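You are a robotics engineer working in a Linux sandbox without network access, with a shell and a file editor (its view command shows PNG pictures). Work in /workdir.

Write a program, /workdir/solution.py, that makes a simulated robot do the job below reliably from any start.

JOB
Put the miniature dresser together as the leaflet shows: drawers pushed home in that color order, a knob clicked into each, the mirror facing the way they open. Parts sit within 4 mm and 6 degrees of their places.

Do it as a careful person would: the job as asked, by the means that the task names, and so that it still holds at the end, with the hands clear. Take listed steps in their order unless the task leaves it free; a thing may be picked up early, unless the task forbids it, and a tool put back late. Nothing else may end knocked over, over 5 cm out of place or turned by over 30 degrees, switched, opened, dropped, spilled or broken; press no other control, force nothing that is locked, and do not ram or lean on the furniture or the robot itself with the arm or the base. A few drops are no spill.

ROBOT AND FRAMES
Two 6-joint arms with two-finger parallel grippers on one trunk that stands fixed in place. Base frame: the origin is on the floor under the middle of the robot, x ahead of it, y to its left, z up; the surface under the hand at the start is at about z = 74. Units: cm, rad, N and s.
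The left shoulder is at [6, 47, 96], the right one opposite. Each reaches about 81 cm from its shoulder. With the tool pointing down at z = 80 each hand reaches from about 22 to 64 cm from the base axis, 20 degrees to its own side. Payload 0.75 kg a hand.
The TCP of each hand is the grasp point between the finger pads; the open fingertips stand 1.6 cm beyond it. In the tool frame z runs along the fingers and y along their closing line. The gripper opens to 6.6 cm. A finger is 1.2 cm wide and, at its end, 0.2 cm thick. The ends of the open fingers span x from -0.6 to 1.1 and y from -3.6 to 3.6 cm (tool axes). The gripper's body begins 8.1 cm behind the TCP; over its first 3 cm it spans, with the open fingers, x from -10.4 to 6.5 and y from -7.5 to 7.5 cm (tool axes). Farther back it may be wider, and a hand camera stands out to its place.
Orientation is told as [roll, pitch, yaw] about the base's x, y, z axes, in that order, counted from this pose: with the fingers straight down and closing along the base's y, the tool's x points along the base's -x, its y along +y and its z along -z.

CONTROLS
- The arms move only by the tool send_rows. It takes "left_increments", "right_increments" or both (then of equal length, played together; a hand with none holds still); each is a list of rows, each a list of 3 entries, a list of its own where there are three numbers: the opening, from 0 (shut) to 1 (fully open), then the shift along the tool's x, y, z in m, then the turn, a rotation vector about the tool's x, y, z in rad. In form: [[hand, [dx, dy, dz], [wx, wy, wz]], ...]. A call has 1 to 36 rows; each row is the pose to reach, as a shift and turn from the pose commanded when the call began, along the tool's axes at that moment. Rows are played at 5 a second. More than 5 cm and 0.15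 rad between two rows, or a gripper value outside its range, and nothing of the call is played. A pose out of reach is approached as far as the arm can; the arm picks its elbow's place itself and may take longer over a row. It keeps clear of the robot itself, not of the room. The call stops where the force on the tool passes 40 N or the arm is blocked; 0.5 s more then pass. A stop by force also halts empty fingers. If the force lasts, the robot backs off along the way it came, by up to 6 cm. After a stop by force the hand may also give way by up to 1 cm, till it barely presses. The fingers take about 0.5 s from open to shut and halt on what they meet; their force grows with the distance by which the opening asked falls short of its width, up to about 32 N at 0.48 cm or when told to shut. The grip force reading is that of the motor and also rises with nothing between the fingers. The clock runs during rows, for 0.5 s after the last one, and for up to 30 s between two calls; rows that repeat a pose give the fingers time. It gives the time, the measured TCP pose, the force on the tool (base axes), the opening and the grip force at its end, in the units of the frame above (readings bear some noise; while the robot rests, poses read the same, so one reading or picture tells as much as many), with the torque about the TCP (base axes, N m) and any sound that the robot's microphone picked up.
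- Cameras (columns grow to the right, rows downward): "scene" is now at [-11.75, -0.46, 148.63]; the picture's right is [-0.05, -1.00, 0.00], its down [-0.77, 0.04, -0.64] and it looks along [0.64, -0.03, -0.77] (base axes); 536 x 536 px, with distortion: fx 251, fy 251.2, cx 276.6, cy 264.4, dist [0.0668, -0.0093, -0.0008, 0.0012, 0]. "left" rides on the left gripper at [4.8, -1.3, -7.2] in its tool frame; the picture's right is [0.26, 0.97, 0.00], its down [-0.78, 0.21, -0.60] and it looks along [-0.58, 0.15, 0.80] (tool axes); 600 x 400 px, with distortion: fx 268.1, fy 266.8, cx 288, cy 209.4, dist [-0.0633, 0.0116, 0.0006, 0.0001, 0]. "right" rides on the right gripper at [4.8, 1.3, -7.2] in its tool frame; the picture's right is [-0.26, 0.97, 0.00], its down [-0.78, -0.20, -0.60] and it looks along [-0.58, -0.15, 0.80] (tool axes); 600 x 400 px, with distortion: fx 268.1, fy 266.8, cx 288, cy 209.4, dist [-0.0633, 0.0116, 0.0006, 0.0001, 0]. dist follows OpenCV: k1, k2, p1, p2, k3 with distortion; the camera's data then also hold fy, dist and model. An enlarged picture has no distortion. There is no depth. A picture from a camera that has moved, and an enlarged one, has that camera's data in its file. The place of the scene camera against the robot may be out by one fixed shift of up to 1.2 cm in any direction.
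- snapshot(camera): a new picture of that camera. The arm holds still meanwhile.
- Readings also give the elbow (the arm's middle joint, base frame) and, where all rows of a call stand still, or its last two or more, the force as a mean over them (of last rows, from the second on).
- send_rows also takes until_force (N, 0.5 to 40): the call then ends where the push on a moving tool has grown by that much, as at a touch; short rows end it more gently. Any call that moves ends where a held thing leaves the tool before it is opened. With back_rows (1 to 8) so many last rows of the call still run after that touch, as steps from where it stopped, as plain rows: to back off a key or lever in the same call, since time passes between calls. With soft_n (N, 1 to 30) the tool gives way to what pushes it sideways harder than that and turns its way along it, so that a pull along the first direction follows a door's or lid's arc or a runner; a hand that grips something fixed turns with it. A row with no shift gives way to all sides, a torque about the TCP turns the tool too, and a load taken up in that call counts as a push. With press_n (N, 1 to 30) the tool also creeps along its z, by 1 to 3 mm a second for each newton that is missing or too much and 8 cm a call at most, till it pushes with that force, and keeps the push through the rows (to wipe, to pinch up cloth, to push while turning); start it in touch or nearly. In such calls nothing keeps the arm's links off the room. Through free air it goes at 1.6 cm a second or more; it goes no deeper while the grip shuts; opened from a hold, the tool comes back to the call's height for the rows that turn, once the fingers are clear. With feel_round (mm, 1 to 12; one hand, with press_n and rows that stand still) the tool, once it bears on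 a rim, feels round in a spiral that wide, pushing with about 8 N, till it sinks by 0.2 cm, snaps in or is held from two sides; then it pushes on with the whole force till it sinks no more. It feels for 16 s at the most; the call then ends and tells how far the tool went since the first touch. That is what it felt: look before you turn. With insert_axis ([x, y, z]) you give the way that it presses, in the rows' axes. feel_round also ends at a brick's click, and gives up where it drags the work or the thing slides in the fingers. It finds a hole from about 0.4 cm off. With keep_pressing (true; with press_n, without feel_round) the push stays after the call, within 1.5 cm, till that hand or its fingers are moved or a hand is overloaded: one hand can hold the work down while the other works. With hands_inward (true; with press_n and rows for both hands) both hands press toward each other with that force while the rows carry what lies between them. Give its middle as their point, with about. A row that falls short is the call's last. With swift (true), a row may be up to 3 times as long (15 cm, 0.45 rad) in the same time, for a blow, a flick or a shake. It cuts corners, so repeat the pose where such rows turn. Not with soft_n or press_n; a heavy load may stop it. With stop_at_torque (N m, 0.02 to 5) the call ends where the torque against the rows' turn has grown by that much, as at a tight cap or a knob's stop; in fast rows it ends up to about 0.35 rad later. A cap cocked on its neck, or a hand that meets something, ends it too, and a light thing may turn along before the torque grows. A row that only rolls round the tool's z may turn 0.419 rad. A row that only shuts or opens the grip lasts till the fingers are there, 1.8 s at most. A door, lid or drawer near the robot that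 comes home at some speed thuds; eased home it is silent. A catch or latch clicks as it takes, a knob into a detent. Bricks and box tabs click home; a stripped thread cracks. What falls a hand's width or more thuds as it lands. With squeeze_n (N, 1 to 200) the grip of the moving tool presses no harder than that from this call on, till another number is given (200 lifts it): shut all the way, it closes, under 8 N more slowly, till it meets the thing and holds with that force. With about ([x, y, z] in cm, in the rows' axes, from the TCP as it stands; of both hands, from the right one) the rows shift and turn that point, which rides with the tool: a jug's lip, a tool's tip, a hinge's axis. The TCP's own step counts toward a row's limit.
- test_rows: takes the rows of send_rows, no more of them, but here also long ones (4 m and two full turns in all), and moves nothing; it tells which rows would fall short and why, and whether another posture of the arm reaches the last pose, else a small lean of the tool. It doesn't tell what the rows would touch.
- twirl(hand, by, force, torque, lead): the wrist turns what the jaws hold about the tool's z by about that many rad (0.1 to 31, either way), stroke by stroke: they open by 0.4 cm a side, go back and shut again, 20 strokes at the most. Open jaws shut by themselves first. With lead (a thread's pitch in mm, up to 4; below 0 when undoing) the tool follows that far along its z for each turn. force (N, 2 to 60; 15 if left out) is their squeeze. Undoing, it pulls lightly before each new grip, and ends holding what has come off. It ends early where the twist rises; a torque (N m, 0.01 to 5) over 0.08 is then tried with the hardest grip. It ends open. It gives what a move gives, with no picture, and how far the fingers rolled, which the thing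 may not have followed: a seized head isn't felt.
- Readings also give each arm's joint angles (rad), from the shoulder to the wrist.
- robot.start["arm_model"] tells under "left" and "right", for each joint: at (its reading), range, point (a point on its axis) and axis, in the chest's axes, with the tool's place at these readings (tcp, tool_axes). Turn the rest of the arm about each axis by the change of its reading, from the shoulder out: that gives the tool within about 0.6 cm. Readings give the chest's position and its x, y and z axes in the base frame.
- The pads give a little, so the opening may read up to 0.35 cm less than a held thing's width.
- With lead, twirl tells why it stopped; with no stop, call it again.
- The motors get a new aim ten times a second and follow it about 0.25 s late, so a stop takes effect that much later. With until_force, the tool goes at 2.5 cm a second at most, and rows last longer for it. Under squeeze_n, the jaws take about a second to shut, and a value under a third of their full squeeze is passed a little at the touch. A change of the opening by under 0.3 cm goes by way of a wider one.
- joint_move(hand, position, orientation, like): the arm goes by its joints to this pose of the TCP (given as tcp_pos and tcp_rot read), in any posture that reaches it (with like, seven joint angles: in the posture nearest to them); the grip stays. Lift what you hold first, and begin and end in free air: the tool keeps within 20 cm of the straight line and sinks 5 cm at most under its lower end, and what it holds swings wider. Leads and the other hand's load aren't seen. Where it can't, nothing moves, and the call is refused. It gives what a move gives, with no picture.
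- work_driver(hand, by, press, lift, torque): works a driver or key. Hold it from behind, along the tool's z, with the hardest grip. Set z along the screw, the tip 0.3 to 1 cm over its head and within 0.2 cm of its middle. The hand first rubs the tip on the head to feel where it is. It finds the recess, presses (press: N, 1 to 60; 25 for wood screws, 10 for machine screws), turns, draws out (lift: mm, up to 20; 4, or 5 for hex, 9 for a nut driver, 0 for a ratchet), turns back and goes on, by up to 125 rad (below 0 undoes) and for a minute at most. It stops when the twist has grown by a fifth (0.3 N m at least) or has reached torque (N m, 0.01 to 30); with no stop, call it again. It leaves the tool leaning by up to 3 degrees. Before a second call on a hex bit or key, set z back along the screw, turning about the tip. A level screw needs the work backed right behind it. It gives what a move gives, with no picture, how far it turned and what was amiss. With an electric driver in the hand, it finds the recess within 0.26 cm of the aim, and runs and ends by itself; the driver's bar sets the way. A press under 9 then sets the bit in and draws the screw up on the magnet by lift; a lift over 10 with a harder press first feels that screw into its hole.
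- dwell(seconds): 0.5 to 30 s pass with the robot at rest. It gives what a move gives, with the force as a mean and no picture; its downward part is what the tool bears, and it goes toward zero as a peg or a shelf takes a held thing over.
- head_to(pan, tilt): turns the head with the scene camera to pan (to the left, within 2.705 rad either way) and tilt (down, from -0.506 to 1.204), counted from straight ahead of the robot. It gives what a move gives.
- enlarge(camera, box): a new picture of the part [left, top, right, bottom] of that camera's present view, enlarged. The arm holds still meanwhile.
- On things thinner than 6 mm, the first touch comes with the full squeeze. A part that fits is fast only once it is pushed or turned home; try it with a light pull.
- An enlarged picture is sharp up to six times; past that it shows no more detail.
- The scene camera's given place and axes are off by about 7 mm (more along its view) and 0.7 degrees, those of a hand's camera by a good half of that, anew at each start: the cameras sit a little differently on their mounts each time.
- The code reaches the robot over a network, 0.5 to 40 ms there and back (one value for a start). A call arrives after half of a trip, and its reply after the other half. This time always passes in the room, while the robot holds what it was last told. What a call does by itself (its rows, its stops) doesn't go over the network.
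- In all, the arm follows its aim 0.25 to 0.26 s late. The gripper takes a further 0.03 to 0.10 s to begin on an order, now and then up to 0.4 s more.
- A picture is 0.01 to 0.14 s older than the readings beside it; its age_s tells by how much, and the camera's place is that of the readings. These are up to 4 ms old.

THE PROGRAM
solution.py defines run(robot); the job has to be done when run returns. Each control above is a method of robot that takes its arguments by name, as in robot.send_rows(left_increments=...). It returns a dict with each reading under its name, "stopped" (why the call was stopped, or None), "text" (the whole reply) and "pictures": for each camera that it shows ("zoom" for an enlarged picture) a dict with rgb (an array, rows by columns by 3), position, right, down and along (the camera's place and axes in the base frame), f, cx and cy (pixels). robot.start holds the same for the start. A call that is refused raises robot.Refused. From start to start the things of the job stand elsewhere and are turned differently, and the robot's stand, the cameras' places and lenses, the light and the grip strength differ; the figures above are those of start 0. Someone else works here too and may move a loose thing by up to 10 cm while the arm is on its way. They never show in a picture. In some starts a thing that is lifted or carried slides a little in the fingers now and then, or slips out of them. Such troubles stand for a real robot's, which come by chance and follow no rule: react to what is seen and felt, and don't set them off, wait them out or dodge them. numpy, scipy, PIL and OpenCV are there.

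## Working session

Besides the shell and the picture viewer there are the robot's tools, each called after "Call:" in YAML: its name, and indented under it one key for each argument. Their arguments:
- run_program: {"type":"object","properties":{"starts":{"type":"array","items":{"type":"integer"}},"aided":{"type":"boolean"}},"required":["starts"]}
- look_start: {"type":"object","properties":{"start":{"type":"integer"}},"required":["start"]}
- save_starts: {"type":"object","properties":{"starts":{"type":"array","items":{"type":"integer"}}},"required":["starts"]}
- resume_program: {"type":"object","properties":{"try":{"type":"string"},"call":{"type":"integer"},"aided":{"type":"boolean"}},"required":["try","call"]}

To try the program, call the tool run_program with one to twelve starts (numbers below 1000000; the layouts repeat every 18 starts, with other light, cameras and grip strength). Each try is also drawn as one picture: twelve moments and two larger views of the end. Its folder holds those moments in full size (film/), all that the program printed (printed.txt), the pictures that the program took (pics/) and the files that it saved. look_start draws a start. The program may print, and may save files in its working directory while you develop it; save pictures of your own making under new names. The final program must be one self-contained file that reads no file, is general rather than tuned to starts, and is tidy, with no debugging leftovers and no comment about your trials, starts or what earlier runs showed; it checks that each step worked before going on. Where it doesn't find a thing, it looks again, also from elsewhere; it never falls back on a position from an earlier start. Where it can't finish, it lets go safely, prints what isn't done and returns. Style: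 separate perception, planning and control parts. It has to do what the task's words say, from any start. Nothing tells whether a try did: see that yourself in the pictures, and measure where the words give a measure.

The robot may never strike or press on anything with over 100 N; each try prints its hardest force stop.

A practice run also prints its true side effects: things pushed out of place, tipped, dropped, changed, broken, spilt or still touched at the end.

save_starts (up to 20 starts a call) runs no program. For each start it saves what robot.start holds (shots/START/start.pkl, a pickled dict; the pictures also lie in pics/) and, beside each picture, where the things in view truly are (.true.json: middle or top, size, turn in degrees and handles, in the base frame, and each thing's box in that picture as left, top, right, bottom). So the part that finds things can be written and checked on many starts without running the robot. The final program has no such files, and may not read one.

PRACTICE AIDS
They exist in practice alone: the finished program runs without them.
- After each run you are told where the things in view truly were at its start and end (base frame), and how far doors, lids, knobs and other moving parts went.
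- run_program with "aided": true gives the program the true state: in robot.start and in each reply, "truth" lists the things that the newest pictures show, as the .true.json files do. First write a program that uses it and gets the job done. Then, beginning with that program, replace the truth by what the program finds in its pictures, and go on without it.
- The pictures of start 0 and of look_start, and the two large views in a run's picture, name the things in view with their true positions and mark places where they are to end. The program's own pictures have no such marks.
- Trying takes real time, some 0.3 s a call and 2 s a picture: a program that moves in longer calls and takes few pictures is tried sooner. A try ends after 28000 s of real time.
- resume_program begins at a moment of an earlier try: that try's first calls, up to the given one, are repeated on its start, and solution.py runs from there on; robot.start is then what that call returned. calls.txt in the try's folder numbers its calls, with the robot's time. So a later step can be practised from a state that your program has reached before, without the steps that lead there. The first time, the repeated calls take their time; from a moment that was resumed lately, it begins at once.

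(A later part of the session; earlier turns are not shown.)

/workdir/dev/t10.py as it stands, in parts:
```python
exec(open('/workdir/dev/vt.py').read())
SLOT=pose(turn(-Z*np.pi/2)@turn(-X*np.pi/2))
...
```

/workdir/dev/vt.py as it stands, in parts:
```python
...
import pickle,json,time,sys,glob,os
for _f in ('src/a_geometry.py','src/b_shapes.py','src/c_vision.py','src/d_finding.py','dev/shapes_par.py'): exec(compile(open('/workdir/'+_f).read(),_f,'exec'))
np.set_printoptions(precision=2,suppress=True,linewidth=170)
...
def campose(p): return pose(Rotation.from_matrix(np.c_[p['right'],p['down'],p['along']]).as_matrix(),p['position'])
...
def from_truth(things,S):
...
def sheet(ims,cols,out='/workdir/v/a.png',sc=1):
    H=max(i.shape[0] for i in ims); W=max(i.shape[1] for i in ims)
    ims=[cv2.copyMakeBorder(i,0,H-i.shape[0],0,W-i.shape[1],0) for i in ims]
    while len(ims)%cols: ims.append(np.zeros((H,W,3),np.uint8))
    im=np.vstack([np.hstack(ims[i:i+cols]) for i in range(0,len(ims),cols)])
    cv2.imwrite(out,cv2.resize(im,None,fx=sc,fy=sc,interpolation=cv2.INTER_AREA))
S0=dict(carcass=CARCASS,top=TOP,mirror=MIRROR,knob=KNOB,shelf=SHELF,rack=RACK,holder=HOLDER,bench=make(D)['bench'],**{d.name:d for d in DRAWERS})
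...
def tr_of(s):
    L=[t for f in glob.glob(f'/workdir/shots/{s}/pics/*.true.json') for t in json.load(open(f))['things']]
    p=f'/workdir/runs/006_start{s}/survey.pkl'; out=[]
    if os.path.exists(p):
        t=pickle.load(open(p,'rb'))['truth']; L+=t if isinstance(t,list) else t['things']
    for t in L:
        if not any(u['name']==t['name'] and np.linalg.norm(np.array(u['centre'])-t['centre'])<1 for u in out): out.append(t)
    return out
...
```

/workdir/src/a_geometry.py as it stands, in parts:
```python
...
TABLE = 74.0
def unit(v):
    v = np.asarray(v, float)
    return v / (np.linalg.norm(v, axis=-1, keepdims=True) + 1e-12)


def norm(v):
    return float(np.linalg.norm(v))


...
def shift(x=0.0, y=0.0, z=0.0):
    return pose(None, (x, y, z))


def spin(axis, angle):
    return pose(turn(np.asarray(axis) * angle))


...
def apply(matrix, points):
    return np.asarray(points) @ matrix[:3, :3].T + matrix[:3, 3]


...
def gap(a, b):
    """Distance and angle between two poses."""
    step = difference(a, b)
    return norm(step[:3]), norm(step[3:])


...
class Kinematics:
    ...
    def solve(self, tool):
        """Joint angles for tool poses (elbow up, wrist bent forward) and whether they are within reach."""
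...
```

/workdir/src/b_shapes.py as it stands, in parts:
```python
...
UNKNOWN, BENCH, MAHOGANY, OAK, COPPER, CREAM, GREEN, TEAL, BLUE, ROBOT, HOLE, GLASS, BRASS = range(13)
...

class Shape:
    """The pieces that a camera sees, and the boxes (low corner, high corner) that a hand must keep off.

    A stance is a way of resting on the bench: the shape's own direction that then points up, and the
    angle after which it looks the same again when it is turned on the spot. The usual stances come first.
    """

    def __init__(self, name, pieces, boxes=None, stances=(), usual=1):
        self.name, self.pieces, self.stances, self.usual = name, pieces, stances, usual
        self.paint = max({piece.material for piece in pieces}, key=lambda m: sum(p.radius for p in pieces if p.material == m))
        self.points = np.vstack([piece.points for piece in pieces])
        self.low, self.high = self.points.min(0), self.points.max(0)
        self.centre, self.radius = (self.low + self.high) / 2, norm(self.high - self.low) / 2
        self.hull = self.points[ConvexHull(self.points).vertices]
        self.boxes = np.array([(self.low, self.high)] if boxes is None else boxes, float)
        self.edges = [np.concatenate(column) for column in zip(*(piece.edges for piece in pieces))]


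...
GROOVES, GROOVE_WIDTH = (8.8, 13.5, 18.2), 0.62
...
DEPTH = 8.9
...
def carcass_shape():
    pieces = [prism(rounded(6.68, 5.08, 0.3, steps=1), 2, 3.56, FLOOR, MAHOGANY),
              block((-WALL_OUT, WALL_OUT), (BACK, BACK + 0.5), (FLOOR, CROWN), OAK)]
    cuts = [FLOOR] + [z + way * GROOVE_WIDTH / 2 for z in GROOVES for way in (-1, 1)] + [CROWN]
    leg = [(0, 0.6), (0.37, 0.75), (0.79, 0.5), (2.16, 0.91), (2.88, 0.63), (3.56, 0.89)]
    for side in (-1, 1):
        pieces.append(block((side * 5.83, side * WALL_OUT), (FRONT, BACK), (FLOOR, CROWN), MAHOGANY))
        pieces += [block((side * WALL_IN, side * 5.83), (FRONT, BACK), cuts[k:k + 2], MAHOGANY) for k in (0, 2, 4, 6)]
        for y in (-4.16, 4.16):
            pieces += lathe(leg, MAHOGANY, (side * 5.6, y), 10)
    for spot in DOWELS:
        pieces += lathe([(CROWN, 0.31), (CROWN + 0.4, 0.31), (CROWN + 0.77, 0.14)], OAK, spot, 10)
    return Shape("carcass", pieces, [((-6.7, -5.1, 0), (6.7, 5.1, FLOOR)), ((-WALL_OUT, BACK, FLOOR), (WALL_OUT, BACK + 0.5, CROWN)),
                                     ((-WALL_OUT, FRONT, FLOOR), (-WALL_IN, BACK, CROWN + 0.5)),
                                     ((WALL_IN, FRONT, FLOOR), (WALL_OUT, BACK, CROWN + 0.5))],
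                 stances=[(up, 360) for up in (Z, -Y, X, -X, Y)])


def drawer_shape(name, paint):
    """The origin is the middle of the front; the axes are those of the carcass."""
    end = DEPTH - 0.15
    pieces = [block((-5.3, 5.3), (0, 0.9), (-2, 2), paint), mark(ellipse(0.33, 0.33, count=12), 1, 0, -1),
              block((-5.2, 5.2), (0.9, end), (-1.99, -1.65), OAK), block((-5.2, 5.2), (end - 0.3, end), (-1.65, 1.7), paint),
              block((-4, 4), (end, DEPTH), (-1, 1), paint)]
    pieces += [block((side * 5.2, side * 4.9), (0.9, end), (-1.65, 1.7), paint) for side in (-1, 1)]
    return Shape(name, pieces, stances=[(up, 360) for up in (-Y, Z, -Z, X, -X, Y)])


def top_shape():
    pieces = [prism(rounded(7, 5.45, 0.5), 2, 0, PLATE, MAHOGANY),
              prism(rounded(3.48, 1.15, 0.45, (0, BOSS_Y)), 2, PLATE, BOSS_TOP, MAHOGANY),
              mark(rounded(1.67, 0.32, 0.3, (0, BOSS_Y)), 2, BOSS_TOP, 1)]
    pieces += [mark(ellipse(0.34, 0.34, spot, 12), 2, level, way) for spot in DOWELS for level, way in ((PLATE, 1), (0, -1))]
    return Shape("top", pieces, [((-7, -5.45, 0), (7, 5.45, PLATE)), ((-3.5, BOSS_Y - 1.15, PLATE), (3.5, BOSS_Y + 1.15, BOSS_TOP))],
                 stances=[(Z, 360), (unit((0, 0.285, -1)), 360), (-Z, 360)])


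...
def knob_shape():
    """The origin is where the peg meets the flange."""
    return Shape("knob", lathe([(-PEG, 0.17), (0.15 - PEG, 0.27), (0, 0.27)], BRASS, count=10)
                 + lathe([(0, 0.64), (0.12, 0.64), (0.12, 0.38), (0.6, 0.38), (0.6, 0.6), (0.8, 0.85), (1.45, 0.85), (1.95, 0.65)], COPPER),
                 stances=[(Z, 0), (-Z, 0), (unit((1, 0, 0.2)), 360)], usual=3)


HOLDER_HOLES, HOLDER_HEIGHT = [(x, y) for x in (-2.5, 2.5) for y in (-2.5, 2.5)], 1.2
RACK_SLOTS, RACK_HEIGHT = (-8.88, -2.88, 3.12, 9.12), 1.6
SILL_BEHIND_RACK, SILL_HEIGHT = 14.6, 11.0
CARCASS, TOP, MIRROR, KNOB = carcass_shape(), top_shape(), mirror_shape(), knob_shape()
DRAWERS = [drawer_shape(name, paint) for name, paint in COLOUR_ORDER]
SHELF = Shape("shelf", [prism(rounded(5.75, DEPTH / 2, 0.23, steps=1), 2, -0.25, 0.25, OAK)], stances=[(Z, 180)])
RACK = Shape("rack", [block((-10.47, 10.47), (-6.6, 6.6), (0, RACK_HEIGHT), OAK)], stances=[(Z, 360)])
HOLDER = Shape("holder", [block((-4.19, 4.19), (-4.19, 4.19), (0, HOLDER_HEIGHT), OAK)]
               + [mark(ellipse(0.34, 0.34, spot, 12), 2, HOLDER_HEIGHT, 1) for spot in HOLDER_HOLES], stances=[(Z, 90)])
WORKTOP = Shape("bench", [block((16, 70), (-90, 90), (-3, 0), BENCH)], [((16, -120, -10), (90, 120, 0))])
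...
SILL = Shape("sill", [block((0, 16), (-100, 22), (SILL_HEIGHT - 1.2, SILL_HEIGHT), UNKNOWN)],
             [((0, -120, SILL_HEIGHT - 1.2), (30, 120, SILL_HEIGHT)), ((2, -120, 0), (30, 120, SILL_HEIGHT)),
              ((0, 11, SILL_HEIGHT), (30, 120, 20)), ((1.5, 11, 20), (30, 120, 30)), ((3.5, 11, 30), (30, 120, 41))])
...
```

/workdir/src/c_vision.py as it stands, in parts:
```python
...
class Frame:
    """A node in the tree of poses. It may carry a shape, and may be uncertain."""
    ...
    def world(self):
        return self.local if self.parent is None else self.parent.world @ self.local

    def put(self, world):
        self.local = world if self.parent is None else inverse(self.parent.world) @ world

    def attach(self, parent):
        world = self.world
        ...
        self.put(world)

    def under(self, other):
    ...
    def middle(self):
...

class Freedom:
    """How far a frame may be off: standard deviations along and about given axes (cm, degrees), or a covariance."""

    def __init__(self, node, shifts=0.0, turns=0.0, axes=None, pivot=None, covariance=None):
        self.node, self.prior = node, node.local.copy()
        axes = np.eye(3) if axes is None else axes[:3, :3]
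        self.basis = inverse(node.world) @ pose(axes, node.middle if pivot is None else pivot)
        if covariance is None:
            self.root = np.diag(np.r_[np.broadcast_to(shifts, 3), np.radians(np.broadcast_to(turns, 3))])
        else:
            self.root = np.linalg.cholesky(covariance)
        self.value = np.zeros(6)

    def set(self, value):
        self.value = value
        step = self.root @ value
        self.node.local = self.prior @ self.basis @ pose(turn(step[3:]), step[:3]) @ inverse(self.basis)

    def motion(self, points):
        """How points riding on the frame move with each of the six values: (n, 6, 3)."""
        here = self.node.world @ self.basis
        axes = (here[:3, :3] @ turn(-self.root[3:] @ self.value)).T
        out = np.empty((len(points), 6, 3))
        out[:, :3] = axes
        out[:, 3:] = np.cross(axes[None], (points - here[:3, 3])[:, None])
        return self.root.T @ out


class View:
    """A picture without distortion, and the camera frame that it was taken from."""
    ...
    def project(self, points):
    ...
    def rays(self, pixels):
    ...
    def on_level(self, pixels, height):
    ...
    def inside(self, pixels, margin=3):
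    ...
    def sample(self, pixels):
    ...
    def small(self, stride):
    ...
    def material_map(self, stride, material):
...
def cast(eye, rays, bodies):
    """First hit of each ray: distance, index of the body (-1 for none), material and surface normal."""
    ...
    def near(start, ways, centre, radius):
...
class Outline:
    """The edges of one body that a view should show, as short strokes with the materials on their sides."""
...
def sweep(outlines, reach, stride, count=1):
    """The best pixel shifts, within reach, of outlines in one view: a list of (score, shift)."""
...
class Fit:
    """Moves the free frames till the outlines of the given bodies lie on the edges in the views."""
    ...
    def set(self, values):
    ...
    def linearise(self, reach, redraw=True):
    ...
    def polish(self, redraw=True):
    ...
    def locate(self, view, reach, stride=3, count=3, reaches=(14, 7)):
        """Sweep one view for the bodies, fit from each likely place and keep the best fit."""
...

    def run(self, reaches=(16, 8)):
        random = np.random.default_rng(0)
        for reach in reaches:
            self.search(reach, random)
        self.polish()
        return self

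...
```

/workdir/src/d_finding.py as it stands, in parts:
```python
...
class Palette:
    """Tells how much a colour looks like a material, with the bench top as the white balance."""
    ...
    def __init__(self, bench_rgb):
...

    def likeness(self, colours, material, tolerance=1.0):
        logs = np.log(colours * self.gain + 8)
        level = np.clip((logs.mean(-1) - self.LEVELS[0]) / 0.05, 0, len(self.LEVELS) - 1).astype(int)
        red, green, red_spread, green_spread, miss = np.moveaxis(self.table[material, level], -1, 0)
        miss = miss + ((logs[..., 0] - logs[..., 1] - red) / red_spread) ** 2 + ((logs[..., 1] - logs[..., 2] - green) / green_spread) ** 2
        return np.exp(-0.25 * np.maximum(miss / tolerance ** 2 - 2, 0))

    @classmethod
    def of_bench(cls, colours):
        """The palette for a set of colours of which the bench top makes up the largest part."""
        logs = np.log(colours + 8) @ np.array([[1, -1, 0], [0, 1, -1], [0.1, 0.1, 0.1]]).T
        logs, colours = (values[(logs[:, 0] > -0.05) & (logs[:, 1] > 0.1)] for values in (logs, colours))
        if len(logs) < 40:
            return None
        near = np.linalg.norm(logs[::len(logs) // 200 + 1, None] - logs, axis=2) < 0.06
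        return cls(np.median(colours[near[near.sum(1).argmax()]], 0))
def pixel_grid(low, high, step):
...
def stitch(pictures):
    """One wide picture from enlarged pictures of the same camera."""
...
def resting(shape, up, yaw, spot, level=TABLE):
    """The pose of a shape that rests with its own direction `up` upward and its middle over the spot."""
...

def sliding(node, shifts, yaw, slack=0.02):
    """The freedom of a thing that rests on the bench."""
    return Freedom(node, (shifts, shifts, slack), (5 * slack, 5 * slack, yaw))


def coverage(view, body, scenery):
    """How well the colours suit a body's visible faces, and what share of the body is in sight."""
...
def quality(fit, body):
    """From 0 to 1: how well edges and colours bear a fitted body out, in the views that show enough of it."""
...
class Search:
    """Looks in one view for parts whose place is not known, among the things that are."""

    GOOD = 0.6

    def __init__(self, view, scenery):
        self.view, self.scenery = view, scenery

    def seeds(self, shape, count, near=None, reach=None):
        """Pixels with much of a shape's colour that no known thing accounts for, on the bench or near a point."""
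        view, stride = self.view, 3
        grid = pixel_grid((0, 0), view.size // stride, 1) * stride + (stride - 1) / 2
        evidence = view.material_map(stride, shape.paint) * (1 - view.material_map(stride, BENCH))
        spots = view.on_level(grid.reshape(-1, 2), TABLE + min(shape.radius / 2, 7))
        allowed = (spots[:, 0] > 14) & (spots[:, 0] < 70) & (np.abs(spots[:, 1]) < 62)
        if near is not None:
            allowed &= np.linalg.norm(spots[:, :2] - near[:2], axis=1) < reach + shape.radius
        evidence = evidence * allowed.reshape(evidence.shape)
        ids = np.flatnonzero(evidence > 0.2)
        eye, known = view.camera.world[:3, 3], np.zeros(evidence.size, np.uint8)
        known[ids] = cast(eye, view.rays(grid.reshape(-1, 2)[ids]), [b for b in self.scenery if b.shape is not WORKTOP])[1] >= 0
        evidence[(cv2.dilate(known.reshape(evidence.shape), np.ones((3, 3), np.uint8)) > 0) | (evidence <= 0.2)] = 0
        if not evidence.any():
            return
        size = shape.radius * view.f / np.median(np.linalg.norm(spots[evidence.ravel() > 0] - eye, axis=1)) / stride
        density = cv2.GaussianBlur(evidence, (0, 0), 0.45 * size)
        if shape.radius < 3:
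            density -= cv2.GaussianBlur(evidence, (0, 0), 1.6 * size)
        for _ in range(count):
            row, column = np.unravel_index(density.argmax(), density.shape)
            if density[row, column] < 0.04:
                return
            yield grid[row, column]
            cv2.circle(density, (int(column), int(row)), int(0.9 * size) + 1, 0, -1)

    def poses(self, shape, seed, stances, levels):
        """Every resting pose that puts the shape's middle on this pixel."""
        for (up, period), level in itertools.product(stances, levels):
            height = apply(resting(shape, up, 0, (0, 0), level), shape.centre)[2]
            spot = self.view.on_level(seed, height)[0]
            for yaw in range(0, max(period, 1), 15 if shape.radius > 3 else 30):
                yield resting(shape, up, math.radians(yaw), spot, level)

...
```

View /workdir/v/a.png

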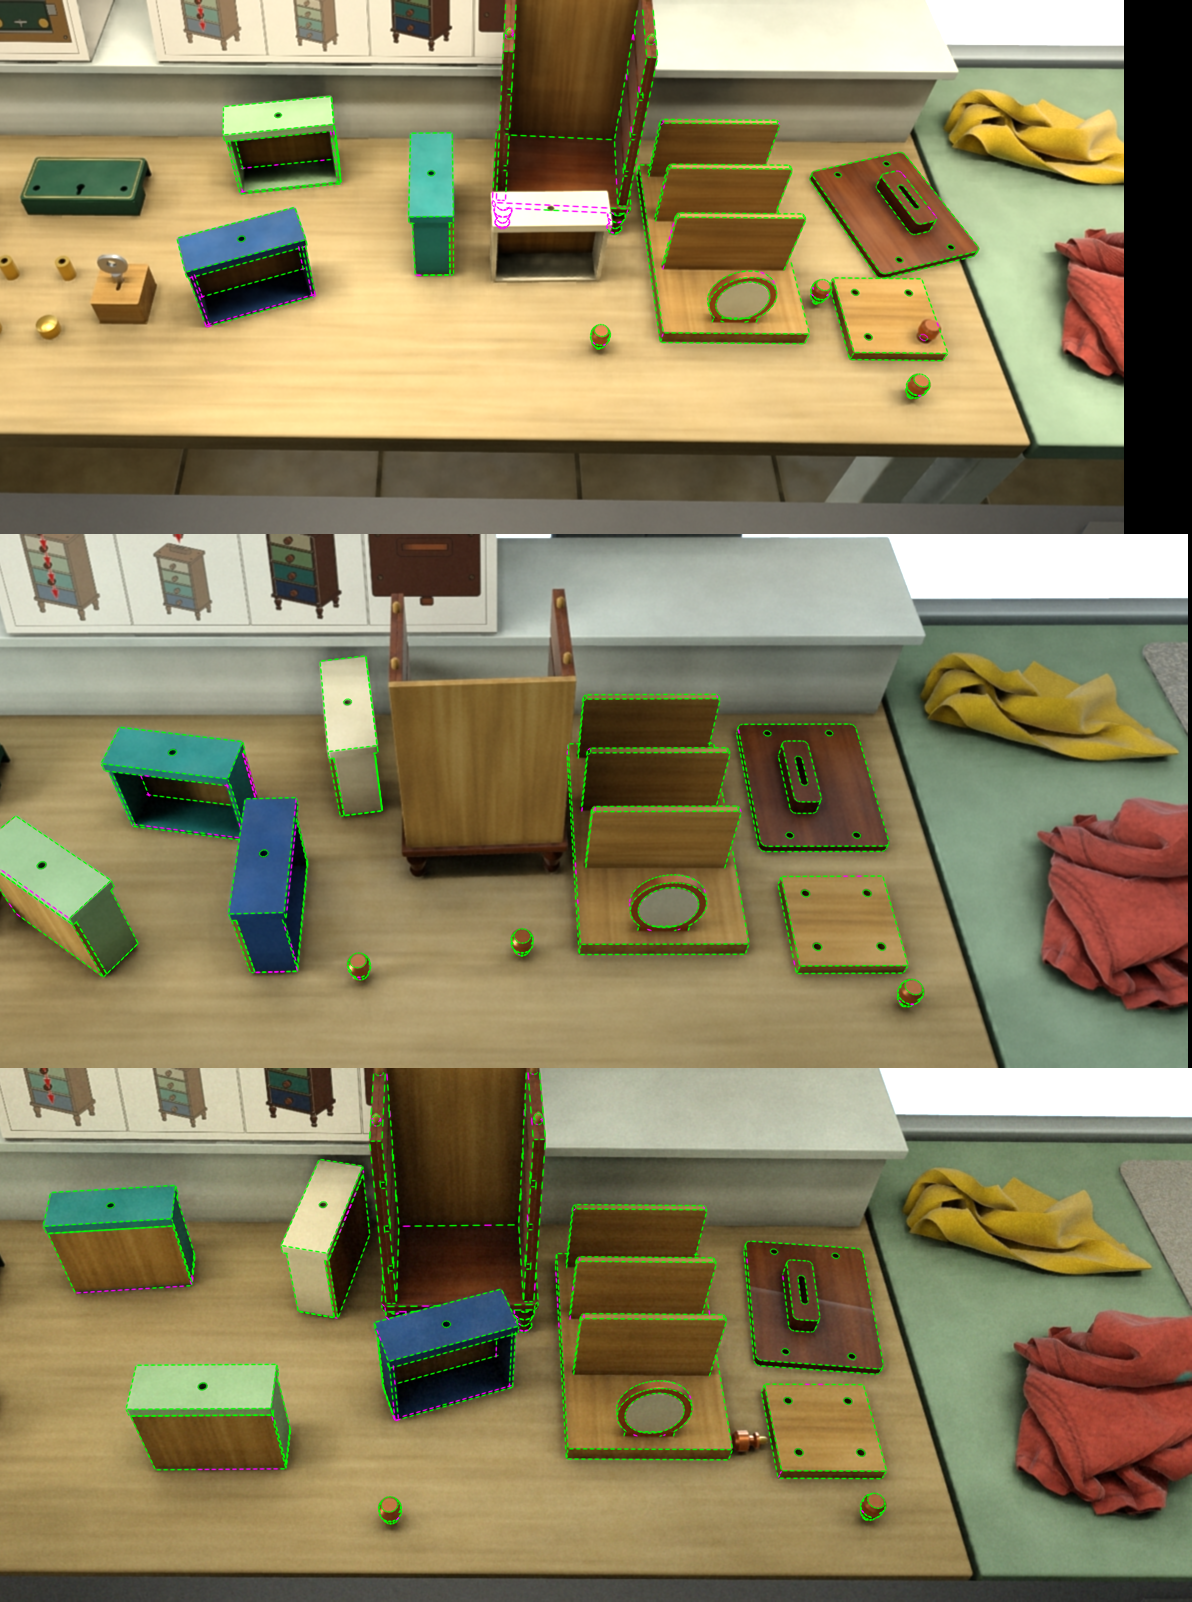

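```bash
cd /workdir
python - <<'E'
s=open('src/b_shapes.py').read()
s=s.replace("def __init__(self, name, pieces, boxes=None, stances=(), usual=1):","def __init__(self, name, pieces, boxes=None, stances=(), usual=1, paints=None):")
s=s.replace("        self.paint = max({piece.material for piece in pieces}, key=lambda m: sum(p.radius for p in pieces if p.material == m))\n","        self.paints = paints or (pieces[0].material,)\n")
s=s.replace("stances=[(up, 360) for up in (Z, -Y, X, -X, Y)])","stances=[(up, 360) for up in (Z, -Y, X, -X, Y)], paints=(MAHOGANY, OAK))")
s=s.replace("360)], usual=3)","360)], usual=3, paints=(COPPER,))")
s=s.replace("    return Shape(name, pieces, stances=[(up, 360) for up in (-Y, Z, -Z, X, -X, Y)])","""    boxes = [((-5.3, 0, -2), (5.3, 0.9, 2)), ((-5.2, 0, -2), (5.2, DEPTH, -1.65)), ((-5.2, end - 0.3, -2), (5.2, DEPTH, 1.7)),
             ((-5.2, 0, -2), (-4.9, DEPTH, 1.7)), ((4.9, 0, -2), (5.2, DEPTH, 1.7))]
    return Shape(name, pieces, boxes, stances=[(up, 360) for up in (-Y, Z, -Z, X, -X, Y)])""")
open('src/b_shapes.py','w').write(s)
s=open('src/d_finding.py').read()
old=s[s.index("        evidence = view.material_map(stride, shape.paint)"):s.index("        if not evidence.any():")]
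new='''        evidence = np.max([view.material_map(stride, paint) for paint in shape.paints], 0) * (1 - view.material_map(stride, BENCH))
        spots = view.on_level(grid.reshape(-1, 2), TABLE + min(shape.radius / 2, 7))
        allowed = (spots[:, 0] > 14) & (spots[:, 0] < 70) & (np.abs(spots[:, 1]) < 62)
        if near is not None:
            allowed &= np.linalg.norm(spots[:, :2] - near[:2], axis=1) < reach + shape.radius
        evidence = evidence * (allowed.reshape(evidence.shape) & (evidence > 0.2))
        ids, eye = np.flatnonzero(evidence), view.camera.world[:3, 3]
        expected = cast(eye, view.rays(grid.reshape(-1, 2)[ids]), self.scenery)[2]
        suits = view.palette.likeness(view.small(stride).reshape(-1, 3)[ids], expected, 1.4)
        evidence.flat[ids] *= np.where(np.isin(expected, (UNKNOWN, BENCH)), 1, 1 - suits)
'''
s=s.replace(old,new)
s=s.replace('''        return np.exp(-0.25 * np.maximum(miss / tolerance ** 2 - 2, 0))''','''        glare = np.where(colours.max(-1) > 246, 2.5, 1.0)
        return np.exp(-0.25 * np.maximum(miss / (tolerance * glare) ** 2 - 2, 0))''')
open('src/d_finding.py','w').write(s)
E
(python dev/t10.py 0 1 2 3 4 > /tmp/a.txt &  python dev/t10.py 5 6 7 8 > /tmp/b.txt; wait); cat /tmp/a.txt /tmp/b.txt | grep car; python - <<'E'
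import pickle
d=pickle.load(open('/workdir/runs/009_start1/log.pkl','rb'))
print(d['log'][3]['text']); print({k:v for k,v in d['pics'][0].items() if k!='rgb'})
s=pickle.load(open('/workdir/shots/1/start.pkl','rb')); print({k:v for k,v in s.items() if k not in('pictures','text','arm_model')}); print({k:v for k,v in s['pictures']['scene'].items() if k!='rgb'})
E
head -20 runs/009_start1/calls.txt | cut -c1-200
```

```text
 car 0.80/0.64 e0.1,0; cre 0.66/0.46 e0.1,0; gre 0.74/0.49 e0.3,0; tea 0.83/0.49 e0.2,0; blu 0.79/0.57 e0.2,0; top 0.94/0.84 e0.2,0; hol 0.89/0.39 e0.1,0; kno 0.84/0.64 e0.1,0; kno 0.84/0.81 e0.5,0; kno 0.77/0.59 e0.1,0; kno 0.00/0.00 e86.9,0;
 car 0.80/0.54 e0.3,0; cre 0.66/0.42 e0.4,1; gre 0.83/0.45 e0.4,0; tea 0.86/0.43 e0.5,1; blu 0.80/0.42 e0.3,0; top 0.94/0.82 e0.1,1; hol 0.95/0.29 e0.2,1; kno 0.84/0.62 e0.2,0; kno 0.80/0.62 e0.3,0; kno 0.85/0.62 e0.2,0; kno 0.74/0.62 e0.3,0;
 car 0.85/0.61 e0.1,0; cre 0.85/0.54 e0.1,0; gre 0.71/0.51 e0.1,1; tea 0.77/0.48 e0.1,0; blu 0.86/0.41 e0.1,1; top 0.97/0.87 e0.1,0; hol 0.96/0.34 e0.1,0; kno 0.82/0.66 e0.0,0; kno 0.79/0.62 e0.0,0; kno 0.82/0.69 e0.1,0; kno 0.00/0.00 e84.3,0;
 car 0.60/0.59 e2.4,0; cre 0.30/0.29 e29.8,3; gre 0.78/0.47 e0.5,1; tea 0.91/0.85 e0.4,1; blu 0.73/0.56 e0.5,1; top 0.94/0.87 e0.4,1; hol 0.88/0.33 e0.3,1; kno 0.83/0.64 e0.3,0; kno 0.78/0.63 e0.2,0; kno 0.83/0.78 e0.5,0; kno 0.71/0.59 e0.1,0;
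 car 0.76/0.35 e0.2,0; cre 0.93/0.83 e0.2,0; gre 0.86/0.46 e0.4,0; tea 0.59/0.37 e0.2,0; blu 0.80/0.43 e0.3,0; top 0.94/0.82 e0.2,0; hol 0.93/0.32 e0.2,0; kno 0.84/0.61 e0.2,0; kno 0.83/0.62 e0.3,0; kno 0.86/0.72 e0.1,0; kno 0.00/0.00 e80.7,0;
 car 0.58/0.55 e1.9,1; cre 0.81/0.46 e0.1,0; gre 0.88/0.47 e0.2,0; tea 0.84/0.46 e0.3,0; blu 0.80/0.51 e0.1,1; top 0.91/0.81 e0.1,1; hol 0.94/0.34 e0.1,0; kno 0.84/0.63 e0.2,0; kno 0.82/0.65 e0.1,0; kno 0.55/0.55 e31.0,79; kno 0.54/0.53 e11.0,79;
 car 0.78/0.56 e0.1,0; cre 0.95/0.46 e0.1,0; gre 0.87/0.44 e0.1,0; tea 0.91/0.42 e0.1,1; blu 0.86/0.41 e0.1,0; top 0.96/0.86 e0.1,0; hol 0.90/0.33 e0.1,0; kno 0.82/0.79 e0.1,0; kno 0.83/0.68 e0.1,0; kno 0.79/0.63 e0.1,0; kno 0.74/0.66 e0.1,0;
 car 0.83/0.57 e0.1,0; cre 0.89/0.40 e0.1,1; gre 0.90/0.43 e0.2,0; tea 0.80/0.42 e0.2,1; blu 0.82/0.44 e0.2,0; top 0.93/0.81 e0.1,0; hol 0.94/0.31 e0.1,0; kno 0.80/0.65 e0.1,0; kno 0.73/0.61 e0.1,0; kno 0.79/0.74 e0.0,0; kno 0.73/0.66 e0.2,180;
 car 0.87/0.55 e0.2,1; cre 0.90/0.42 e0.5,1; gre 0.86/0.43 e0.4,1; tea 0.90/0.47 e0.5,1; blu 0.85/0.42 e0.3,0; top 0.89/0.80 e0.1,0; hol 0.96/0.34 e0.1,0; kno 0.82/0.64 e0.2,0; kno 0.88/0.69 e0.1,0; kno 0.84/0.65 e0.1,0; kno 0.82/0.63 e0.2,0;
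t: 12.3
left_tcp_pos: [25.72, 38.18, 110.36]
left_tcp_rot: [-0.017, -0.009, 0.002]
left_ft_force: [4.1, -2.9, 3.1]
left_moment: [0.06, -0.1, 0.11]
left_gripper_width: 6.6
left_grip_force: 0.0
left_joint angles: [0.408, -0.471, 0.0, 1.878, 0.014, 1.721, 0.412]
left_elbow: [-1.6, 50.3, 125.41]
right_tcp_pos: [36.33, -1.35, 79.09]
right_tcp_rot: [-0.297, -0.002, -3.138]
right_ft_force: [0.3, 1.4, 3.1]
right_moment: [-0.01, 0.01, -0.05]
right_gripper_width: 4.59
right_grip_force: 0.1
right_joint angles: [0.92, 0.742, 0.0, 1.389, 0.255, 0.791, -2.386]
right_elbow: [20.99, -27.4, 114.1]
right joints allow a turn about the tool's z of: [5.411, -0.698]
chest position: [-0.01, 0.01, 95.99]
chest axes: [[1.0, 0.0, 0.0], [0.0, 1.0, 0.0], [0.0, 0.0, 1.0]]
head pan, tilt: [0.0, 0.901]
{'position': array([36.66, -6.65, 96.1 ]), 'right': array([0.27  , 0.9628, 0.011 ]), 'down': array([ 0.7707, -0.2229,  0.597 ]), 'along': array([ 0.5772, -0.1527, -0.8022]), 'f': 268.1, 'cx': 288.0, 'cy': 209.4, 'fy': 266.8, 'dist': array([-0.0633,  0.0116,  0.0006,  0.0001,  0.    ]), 'model': 'radial', 'age_s': 0.025}
{'stopped': None, 't': 0.0, 'left_tcp_pos': [27.35, 9.42, 105.24], 'left_tcp_rot': [0.019, 0.011, -0.003], 'left_ft_force': [0.4, 0.1, 0.5], 'left_moment': [0.01, 0.01, 0.0], 'left_gripper_width': 6.6, 'left_grip_force': 0.0, 'left_joint angles': [1.054, 0.269, 0.0, 1.239, 0.0, 1.655, 1.049], 'left_elbow': [12.79, 35.09, 123.29], 'right_tcp_pos': [31.83, -15.41, 105.26], 'right_tcp_rot': [-0.017, 0.014, 0.005], 'right_ft_force': [-0.6, 0.9, 0.6], 'right_moment': [0.02, -0.03, 0.0], 'right_gripper_width': 6.6, 'right_grip_force': 0.0, 'right_joint angles': [0.885, 0.182, 0.0, 1.363, 0.0, 1.62, 0.88], 'right_elbow': [13.11, -38.3, 124.38], 'chest position': [-0.01, 0.01, 95.99], 'chest axes':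 [[1.0, 0.0, 0.0], [0.0, 1.0, 0.0], [0.0, 0.0, 1.0]], 'head pan, tilt': [-0.091, 0.937]}
{'position': array([-12.19,  -0.78, 148.1 ]), 'right': array([-0.0912, -0.9958,  0.    ]), 'down': array([-0.8023,  0.0735, -0.5924]), 'along': array([ 0.5899, -0.054 , -0.8057]), 'f': 266.7, 'cx': 276.6, 'cy': 264.4, 'fy': 266.9, 'dist': array([ 0.0668, -0.0093, -0.0008,  0.0012,  0.    ]), 'model': 'radial', 'age_s': 0.04}
1 2.6 s send_rows
2 3.7 s head_to
3 3.7 s snapshot
4 10.0 s send_rows
5 11.6 s send_rows
6 12.3 s send_rows
7 13.1 s send_rows
8 14.0 s send_rows
9 15.0 s send_rows
10 16.3 s send_rows
11 18.4 s send_rows
12 19.8 s send_rows
13 20.7 s send_rows
14 22.5 s send_rows
15 30.2 s send_rows
16 31.6 s send_rows
17 33.1 s send_rows
18 34.0 s send_rows
19 34.7 s send_rows
20 34.8 s enlarge
```

```bash
cd /workdir; python - <<'E'
s=open('src/b_shapes.py').read()
s=s.replace('''class Shape:
''','''def balance(points, up):
    """The direction, near the given one, that points up when these points have come to rest on a level."""
    planes, centre = ConvexHull(points).equations, (points.min(0) + points.max(0)) / 2
    for _ in range(2):
        up = -planes[(planes[:, :3] @ up / (planes[:, :3] @ centre + planes[:, 3])).argmax(), :3]
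    return up


class Shape:
''')
s=s.replace("self.name, self.pieces, self.stances, self.usual = name, pieces, stances, usual","self.name, self.pieces, self.usual = name, pieces, usual")
s=s.replace("        self.boxes = np.array(","        self.stances = [(balance(self.hull, np.asarray(up, float)), period) for up, period in stances]\n        self.boxes = np.array(")
s=s.replace("(unit((0, 0.285, -1)), 360), (-Z, 360)]","((0, -0.3, -1), 360), (-Z, 360)]").replace("(unit((1, 0, 0.2)), 360)","((1, 0, -0.1), 360)")
open('src/b_shapes.py','w').write(s)

s=open('src/c_vision.py').read()
s=s.replace('''    def run(self, reaches=(16, 8)):''','''    def solve(self):
        """Fit with as wide a search as the freedoms call for."""
        if self.linearise(4):
            spread = np.percentile(np.linalg.norm(self.slopes, axis=1), 75)
            reach = int(np.clip(2.5 * spread, 5, 26))
            if spread > 12:
                self.locate(self.views[0], 3 * spread, int(np.clip(spread / 5, 3, 8)), 4, (26, 12, 6))
            else:
                self.run((reach, reach // 2) if reach > 9 else (reach,))
        return self

    def run(self, reaches=(16, 8)):''')
open('src/c_vision.py','w').write(s)

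s=open('src/d_finding.py').read()
old=s[s.index("        red, green, red_spread, green_spread, miss ="):s.index("    @classmethod")]
new='''        red, green, red_spread, green_spread, beyond = np.moveaxis(self.table[material, level], -1, 0)
        miss = ((logs[..., 0] - logs[..., 1] - red) / red_spread) ** 2 + ((logs[..., 1] - logs[..., 2] - green) / green_spread) ** 2
        clipped = colours.max(-1) > 246
        miss = np.where(clipped, miss / 6, miss) + np.where(clipped & (material == CREAM), 0, beyond)
        return np.exp(-0.25 * np.maximum(miss / tolerance ** 2 - 2, 0))

'''
s=s.replace(old,new)
s=s.replace("evidence = np.max([view.material_map(stride, paint) for paint in shape.paints], 0) * (1 - view.material_map(stride, BENCH))",
 "evidence = np.max([view.material_map(stride, paint) for paint in shape.paints], 0)\n        evidence = evidence * (1 - view.material_map(stride, BENCH) * (view.small(stride).max(2) < 246))")
s=s[:s.index("    def poses(self, shape, seed")]+'''    def levels(self, shape, seed):
        """The heights that a shape seen at this pixel may rest on."""
        eye = self.view.camera.world[:3, 3]
        rays = self.view.rays(seed + np.array([(0, 0), (0, 0.4), (0, -0.4)]) * shape.radius * self.view.f / (eye[2] - TABLE))
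        distance, owner, _, normal = cast(eye, rays, self.scenery)
        levels = {TABLE}
        for k in np.flatnonzero((normal[:, 2] > 0.95) & (owner >= 0)):
            support = self.scenery[owner[k]].shape
            if support.pieces[0].material not in (ROBOT, UNKNOWN, BENCH) and support.radius > 0.6 * shape.radius:
                levels.add(round(eye[2] + rays[k, 2] * distance[k], 1))
        return sorted(levels)

    def poses(self, shape, seed, stances):
        """Every resting pose that puts the shape's middle on this pixel, and a knob's places in the holder."""
        for (up, period), level in itertools.product(stances, self.levels(shape, seed)):
            height = apply(resting(shape, up, 0, (0, 0), level), shape.centre)[2]
            spot = self.view.on_level(seed, height)[0]
            for yaw in range(0, max(period, 1), 15 if shape.radius > 3 else 30):
                yield resting(shape, up, math.radians(yaw), spot, level)
        for holder in (body for body in self.scenery if shape is KNOB and body.shape is HOLDER):
            for place in holder_places(holder):
                if norm(self.view.on_level(seed, place[2, 3] + 1)[0] - place[:3, 3]) < 2.5:
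                    yield place

    def plausible(self, part):
        """A factor for a fitted pose: lower where it overlaps another thing, higher in a hole of the holder."""
        others = [body for body in self.scenery if body.shape.pieces[0].material != ROBOT]
        for holder in (body for body in others if part.shape is KNOB and body.shape is HOLDER):
            if part.world[2, 2] > 0.9 and min(norm(place[:3, 3] - part.world[:3, 3]) for place in holder_places(holder)) < 0.3:
                return 1.1
        depth = Obstacles(others).distance(apply(part.world, np.vstack([part.shape.hull, part.shape.centre]))).min()
        return 1.0 if depth > -0.3 else 0.8

    def best(self, part, poses, riders=(), fits=6, extra=()):
        """Sweep the view from each pose, fit the likeliest ones, leave the part at the best and give its quality."""
        view, bodies, trials = self.view, [part, *riders], []
        scenery = self.scenery + bodies
        for candidate in poses:
            part.put(candidate)
            size = part.shape.radius * view.f / norm(part.middle - view.camera.world[:3, 3])
            outlines = [o for o in (Outline(view, body, scenery, 70) for body in bodies) if len(o.edge) > 3]
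            for score, step in sweep(outlines, 0.6 * size + 4, int(np.clip(size / 20, 1, 4)), 2) if outlines else ():
                pixel = view.project(part.middle)[0] + step
                trials.append((score, shift(*(view.on_level(pixel, part.middle[2])[0] - part.middle)) @ candidate, size))
        best = (0.0, part.world)
        for _, candidate, size in sorted(trials, key=lambda trial: -trial[0])[:fits]:
            part.put(candidate)
            reach = int(np.clip(size / 7, 4, 18))
            fit = Fit([view], bodies, [sliding(part, 0.12 * part.shape.radius, 9), *extra], scenery).run((reach, max(4, reach // 2)))
            score = np.mean([quality(fit, body) or 0.0 for body in bodies]) * self.plausible(part)
            best = max(best, (score, part.world), key=lambda entry: entry[0])
            fit.set(0 * fit.values)
        part.put(best[1])
        return best[0]

    def find(self, part, near=None, reach=None, unusual=False, tries=4):
        """Put the part where the view shows it best; the quality of that, or 0 if it is not to be seen."""
        shape, best = part.shape, (0.0, part.world)
        stances = shape.stances if unusual else shape.stances[:shape.usual]
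        for seed in self.seeds(shape, tries, near, reach):
            score = self.best(part, self.poses(shape, seed, stances), fits=5 + len(stances))
            best = max(best, (score, part.world), key=lambda entry: entry[0])
            if score > self.SURE:
                break
        part.put(best[1])
        return best[0]


class Scene:
    """What is known of the things on the bench. Only the things listed in `known` have a place."""

    CELLS = np.stack(np.meshgrid(np.arange(12.5, 68), np.arange(-59.5, 60), indexing="ij"), -1)

    def __init__(self):
        self.bench, self.sill, self.rack, self.holder, self.carcass, self.top, self.mirror = (
            Frame(np.eye(4), None, shape) for shape in (WORKTOP, SILL, RACK, HOLDER, CARCASS, TOP, MIRROR))
        self.shelves = [Frame(np.eye(4), None, SHELF) for _ in GROOVES]
        self.drawers = [Frame(np.eye(4), None, shape) for shape in DRAWERS]
        self.knobs = [Frame(np.eye(4), None, KNOB) for _ in DRAWERS]
        self.parts = [*self.drawers, self.carcass, self.top, self.holder, *self.shelves, self.mirror, *self.knobs]
        self.known = [self.bench]
        self.bare = np.zeros(self.CELLS.shape[:2], bool)

    def loose(self):
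        """The known things that neither a hand nor the carcass holds."""
        return [part for part in self.parts if part in self.known and part.parent is None]

    def family(self, part):
        return [body for body in self.known if body.under(part)]

    def anchors(self):
        return [body for body in self.known if body not in (self.bench, self.sill)]

    def forget(self, part):
        """The part is not where it was thought to be. What was fitted into it is kept with it."""
        part.attach(None)
        self.known = [body for body in self.known if not body.under(part)]

    def remember(self, part):
        self.known += [body for body in self.parts if body.under(part) and body not in self.known]

    def find_rack(self, view, robot):
        """The rack with the shelves and the mirror in it; it also gives a first measure of the camera's place."""
        upright = spin(Z, -np.pi / 2)
        riders = [self.mirror, *self.shelves]
        for rider, x in zip(riders, RACK_SLOTS):
            rider.parent = self.rack
            rider.local = shift(x, 0, 0.25) @ upright if rider is self.mirror else shift(x, 0, 0.2 + DEPTH / 2) @ upright @ spin(X, -np.pi / 2)
        search = Search(view, self.known + robot)
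        for yaws, seed in itertools.product(((0,), range(0, 360, 15)), list(search.seeds(RACK, 5))):
            poses = [resting(RACK, Z, math.radians(yaw), view.on_level(seed, TABLE + 3)[0]) for yaw in yaws]
            if search.best(self.rack, poses, riders, 4, [Freedom(view.camera, 1, 0.7)]) > Search.FAIR:
                self.known += [self.rack, *riders, self.sill]
                self.adjust(view, robot, (14, 7))
                return True
        return False

    def adjust(self, view, robot, reaches=()):
        """Fit the scene camera's place and all resting things together."""
        bodies = self.anchors()
        freedoms = [Freedom(view.camera, 1, 0.7)] + [sliding(body, 1, 2) for body in bodies if body.parent is None]
        Fit([view], bodies, freedoms, self.known + robot).run(reaches).polish()
        self.sill.put(shift(self.rack.middle[0] + SILL_BEHIND_RACK, self.rack.middle[1], TABLE))

    def check(self, view, robot):
        """Follow the loose parts that have shifted a little, and forget those that the view shows to be gone."""
        for part in self.loose():
            scenery, bodies = self.known + robot, self.family(part)
            if coverage(view, part, [body for body in scenery if not body.under(part)])[1] < 0.3:
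                continue
            fit = Fit([view], bodies, [sliding(part, 0.3, 2, 0.03)], scenery).solve()
            score = quality(fit, part)
            if score is None or score < Search.FAIR - 0.1:
                fit.set(0 * fit.values)
                if score is not None:
                    self.forget(part)

    def search(self, view, robot, parts=None, unusual=False):
        """Look for the missing parts; those in front first, as they hide the others."""
        for needed in (Search.SURE, Search.FAIR):
            hopeless = set()
            for part in parts or self.parts:
                if part not in self.known and part.parent is None and part.shape not in hopeless:
                    before = part.world
                    if Search(view, self.known + robot).find(part, unusual=unusual) > needed:
                        self.remember(part)
                    else:
                        part.put(before)
                        hopeless.add(part.shape)

    def map_bench(self, view, robot):
        """Note where bare bench is to be seen, and where it bears a part that can be taken away."""
        points = np.insert(self.CELLS, 2, TABLE, -1).reshape(-1, 3)
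        pixels, eye = view.project(points)[0], view.camera.world[:3, 3]
        shown = view.inside(pixels) & (cast(eye, unit(points - eye), self.known + robot)[2] == BENCH)
        bare = view.palette.likeness(view.sample(pixels[:, None])[:, 0], BENCH, 2.5) > 0.4
        covered = Obstacles([part for part in self.loose() if part is not self.holder]).distance(points + 0.5 * Z) < 2.5
        self.bare |= ((shown & bare) | covered).reshape(self.bare.shape)

    def room_at(self, points):
        """How far these points are, in plan, from anything that is not known to be bare bench."""
        room = cv2.distanceTransform(np.pad(self.bare, 1).astype(np.uint8), cv2.DIST_L2, 5) - 0.5
        cells = np.clip(np.rint(points[..., :2] - self.CELLS[0, 0]).astype(int) + 1, 0, np.array(room.shape) - 1)
        return room[cells[..., 0], cells[..., 1]]
'''
s=s.replace("    GOOD = 0.6\n","    FAIR, SURE = 0.62, 0.72\n")
s=s.replace('''def sliding(node''','''def holder_places(holder):
    return [holder.world @ shift(x, y, HOLDER_HEIGHT) for x, y in HOLDER_HOLES]


def sliding(node''')
open('src/d_finding.py','w').write(s)

s=open('src/c_vision.py').read()
s=s.replace('''class Freedom:
''','''class Obstacles:
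    """The boxes of some bodies, for measuring distances (which are cut off at FAR)."""

    FAR = 8.0

    def __init__(self, bodies):
        worlds = np.array([body.world for body in bodies for _ in body.shape.boxes]).reshape(-1, 4, 4)
        boxes = np.array([box for body in bodies for box in body.shape.boxes]).reshape(-1, 2, 3)
        self.axes, self.halves = worlds[:, :3, :3], (boxes[:, 1] - boxes[:, 0]) / 2
        self.centres = worlds[:, :3, 3] + np.einsum("bij,bj->bi", self.axes, boxes.mean(1))
        self.spans = np.einsum("bij,bj->bi", np.abs(self.axes), self.halves) + self.FAR

    def distance(self, points):
        flat = points.reshape(-1, 3)
        nearest, low, high = np.full(len(flat), self.FAR), flat.min(0), flat.max(0)
        for k in np.flatnonzero(((self.centres + self.spans > low) & (self.centres - self.spans < high)).all(1)):
            x, y, z = np.abs(self.axes[k].T @ (flat - self.centres[k]).T) - self.halves[k][:, None]
            outside = np.sqrt(np.maximum(x, 0) ** 2 + np.maximum(y, 0) ** 2 + np.maximum(z, 0) ** 2)
            nearest = np.minimum(nearest, outside + np.minimum(np.maximum(np.maximum(x, y), z), 0))
        return nearest.reshape(points.shape[:-1])


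class Freedom:
''')
open('src/c_vision.py','w').write(s)
E
cat > dev/t11.py <<'E'
exec(open('/workdir/dev/vt.py').read())
ims=[]
for s in map(int,sys.argv[1:]):
    t0=time.time()
    d=pickle.load(open(f'runs/006_start{s}/survey.pkl','rb')); B=from_truth(tr_of(s),S0)
    cam=Frame(campose(d['full'])); v=View(stitch(d['tiles']),cam)
    g=pixel_grid((5,5),v.size-5,12).reshape(-1,2); P=v.on_level(g,74); k=(P[:,0]>24)&(P[:,0]<50)&(abs(P[:,1])<35)
    v.palette=Palette.of_bench(v.sample(g[k,None])[:,0])
    S=Scene(); assert S.find_rack(v,[]); S.search(v,[]); S.adjust(v,[])
    for r in S.shelves+[S.mirror]: r.attach(None)
    t1=time.time(); n=len(S.known); S.check(v,[]); S.map_bench(v,[])
    F=Fit([v],S.anchors(),[Freedom(cam,.01,.01)],S.known); F.polish()
    off=[b for b in B if b.name=='rack'][0].world[:3,3]-S.rack.world[:3,3]
    print(s,end=':')
    for p in S.parts:
        if p not in S.known: print(' %s MISSING'%p.name,end=';'); continue
        c=[b for b in B if b.name==p.name]; e=min([(norm(b.middle-p.middle-off),np.degrees(gap(b.world,p.world)[1])) for b in c])
        if p.shape is KNOB: e=(e[0],np.degrees(np.arccos(p.world[2,2].clip(-1,1))))
        print(' %s %.2f e%.1f,%.0f'%(p.name[:3],quality(F,p),*e),end=';')
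    print(' t %.1f %.1f'%(t1-t0,time.time()-t1),n-len(S.known))
    ims.append(cv2.resize((S.bare[::-1,::-1]*255).astype(np.uint8),None,fx=4,fy=4,interpolation=0)[...,None].repeat(3,2))
sheet(ims,2)
print([[u.round(3) for u,_ in sh.stances] for sh in (CARCASS,TOP,KNOB,MIRROR,DRAWERS[0])])
E
(python dev/t11.py 5 6 7 8 > /tmp/a.txt &  python dev/t11.py 0 1 2 3 4  > /tmp/b.txt; wait); cat /tmp/b.txt; grep car /tmp/a.txt
```

```text
0: cre 0.93 e0.2,0; gre 0.82 e0.3,0; tea 0.83 e0.2,0; blu 0.78 e0.2,0; car 0.81 e0.1,0; top 0.95 e0.2,0; hol 0.96 e0.1,0; she 0.93 e0.1,0; she 0.93 e0.1,0; she 0.92 e0.1,0; mir 0.88 e0.0,0; kno 0.84 e0.1,0; kno 0.82 e0.1,0; kno 0.79 e0.1,0; knob MISSING; t 9.1 0.5 0
1: cre 0.71 e0.4,1; gre 0.83 e0.4,0; tea 0.86 e0.5,1; blu 0.80 e0.3,0; car 0.83 e0.3,0; top 0.95 e0.1,1; hol 0.96 e0.2,1; she 0.91 e0.1,1; she 0.94 e0.1,0; she 0.94 e0.1,0; mir 0.85 e0.1,1; kno 0.84 e0.2,0; kno 0.82 e0.3,0; kno 0.85 e0.2,0; kno 0.72 e0.3,0; t 10.5 0.7 0
2: cre 0.86 e0.1,0; gre 0.71 e0.1,1; tea 0.75 e0.1,0; blu 0.86 e0.1,1; car 0.87 e0.1,0; top 0.97 e0.1,0; hol 0.97 e0.1,0; she 0.91 e0.1,0; she 0.93 e0.1,0; she 0.93 e0.1,0; mir 0.86 e0.0,0; kno 0.81 e0.0,0; kno 0.79 e0.0,0; kno 0.82 e0.1,0; knob MISSING; t 10.2 0.4 0
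3: cre 0.72 e0.2,1; gre 0.77 e0.5,1; tea 0.91 e0.4,1; blu 0.73 e0.5,1; car 0.85 e0.2,1; top 0.95 e0.3,1; hol 0.96 e0.3,1; she 0.92 e0.1,1; she 0.94 e0.1,1; she 0.93 e0.1,1; mir 0.82 e0.1,0; kno 0.81 e0.3,0; kno 0.78 e0.2,0; kno 0.79 e0.3,0; kno 0.71 e0.1,0; t 8.9 0.3 0
4: cre 0.92 e0.2,0; gre 0.86 e0.4,0; tea 0.70 e0.2,0; blu 0.79 e0.3,1; car 0.83 e0.2,0; top 0.94 e0.2,0; hol 0.93 e0.2,0; she 0.93 e0.1,0; she 0.96 e0.1,1; she 0.96 e0.1,0; mir 0.85 e0.1,0; kno 0.81 e0.2,0; kno 0.80 e0.2,0; kno 0.86 e0.1,0; knob MISSING; t 5.7 0.3 0
[[array([-0.,  0.,  1.]), array([ 0.  , -1.  , -0.02]), array([ 1.  , -0.  , -0.02]), array([-1.  ,  0.  , -0.02]), array([-0.  ,  1.  , -0.02])], [array([-0.,  0.,  1.]), array([-0.  ,  0.28, -0.96]), array([-0.  ,  0.28, -0.96])], [array([-0.,  0.,  1.]), array([ 0., -0., -1.]), array([ 0.97, -0.  ,  0.25])], [array([-0., -1., -0.]), array([0., 1., 0.])], [array([-0., -1., -0.]), array([ 0., -0.,  1.]), array([-0.  , -0.04, -1.  ]), array([ 1.  , -0.01,  0.  ]), array([-1.  , -0.01, -0.  ]), array([0., 1., 0.])]]
5: cre 0.81 e0.1,0; gre 0.89 e0.2,0; tea 0.84 e0.2,0; blu 0.80 e0.1,1; car 0.82 e0.1,1; top 0.92 e0.1,1; hol 0.94 e0.1,0; she 0.94 e0.1,0; she 0.93 e0.1,0; she 0.94 e0.1,0; mir 0.86 e0.1,1; kno 0.84 e0.2,0; kno 0.82 e0.1,0; knob MISSING; knob MISSING; t 7.0 0.6 0
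6: cre 0.94 e0.1,0; gre 0.87 e0.1,0; tea 0.91 e0.1,1; blu 0.87 e0.1,0; car 0.79 e0.1,0; top 0.96 e0.1,0; hol 0.97 e0.1,0; she 0.96 e0.1,0; she 0.95 e0.1,0; she 0.95 e0.1,0; mir 0.88 e0.0,0; kno 0.84 e0.1,0; kno 0.83 e0.1,0; kno 0.79 e0.1,0; kno 0.74 e0.1,0; t 9.1 0.7 0
7: cre 0.94 e0.1,1; gre 0.89 e0.2,0; tea 0.82 e0.2,1; blu 0.82 e0.2,0; car 0.84 e0.1,0; top 0.94 e0.1,0; hol 0.96 e0.1,0; she 0.92 e0.1,0; she 0.90 e0.1,0; she 0.93 e0.1,0; mir 0.87 e0.1,1; kno 0.80 e0.1,0; kno 0.72 e0.1,0; kno 0.79 e0.0,0; kno 0.74 e0.2,180; t 7.8 0.6 0
8: cre 0.89 e0.5,1; gre 0.86 e0.4,1; tea 0.89 e0.5,1; blu 0.89 e0.3,0; car 0.87 e0.2,1; top 0.91 e0.1,0; hol 0.97 e0.1,0; she 0.94 e0.1,0; she 0.92 e0.1,1; she 0.94 e0.1,0; mir 0.88 e0.1,1; kno 0.82 e0.2,0; kno 0.88 e0.1,0; kno 0.85 e0.1,0; kno 0.82 e0.2,0; t 6.9 0.8 0
```

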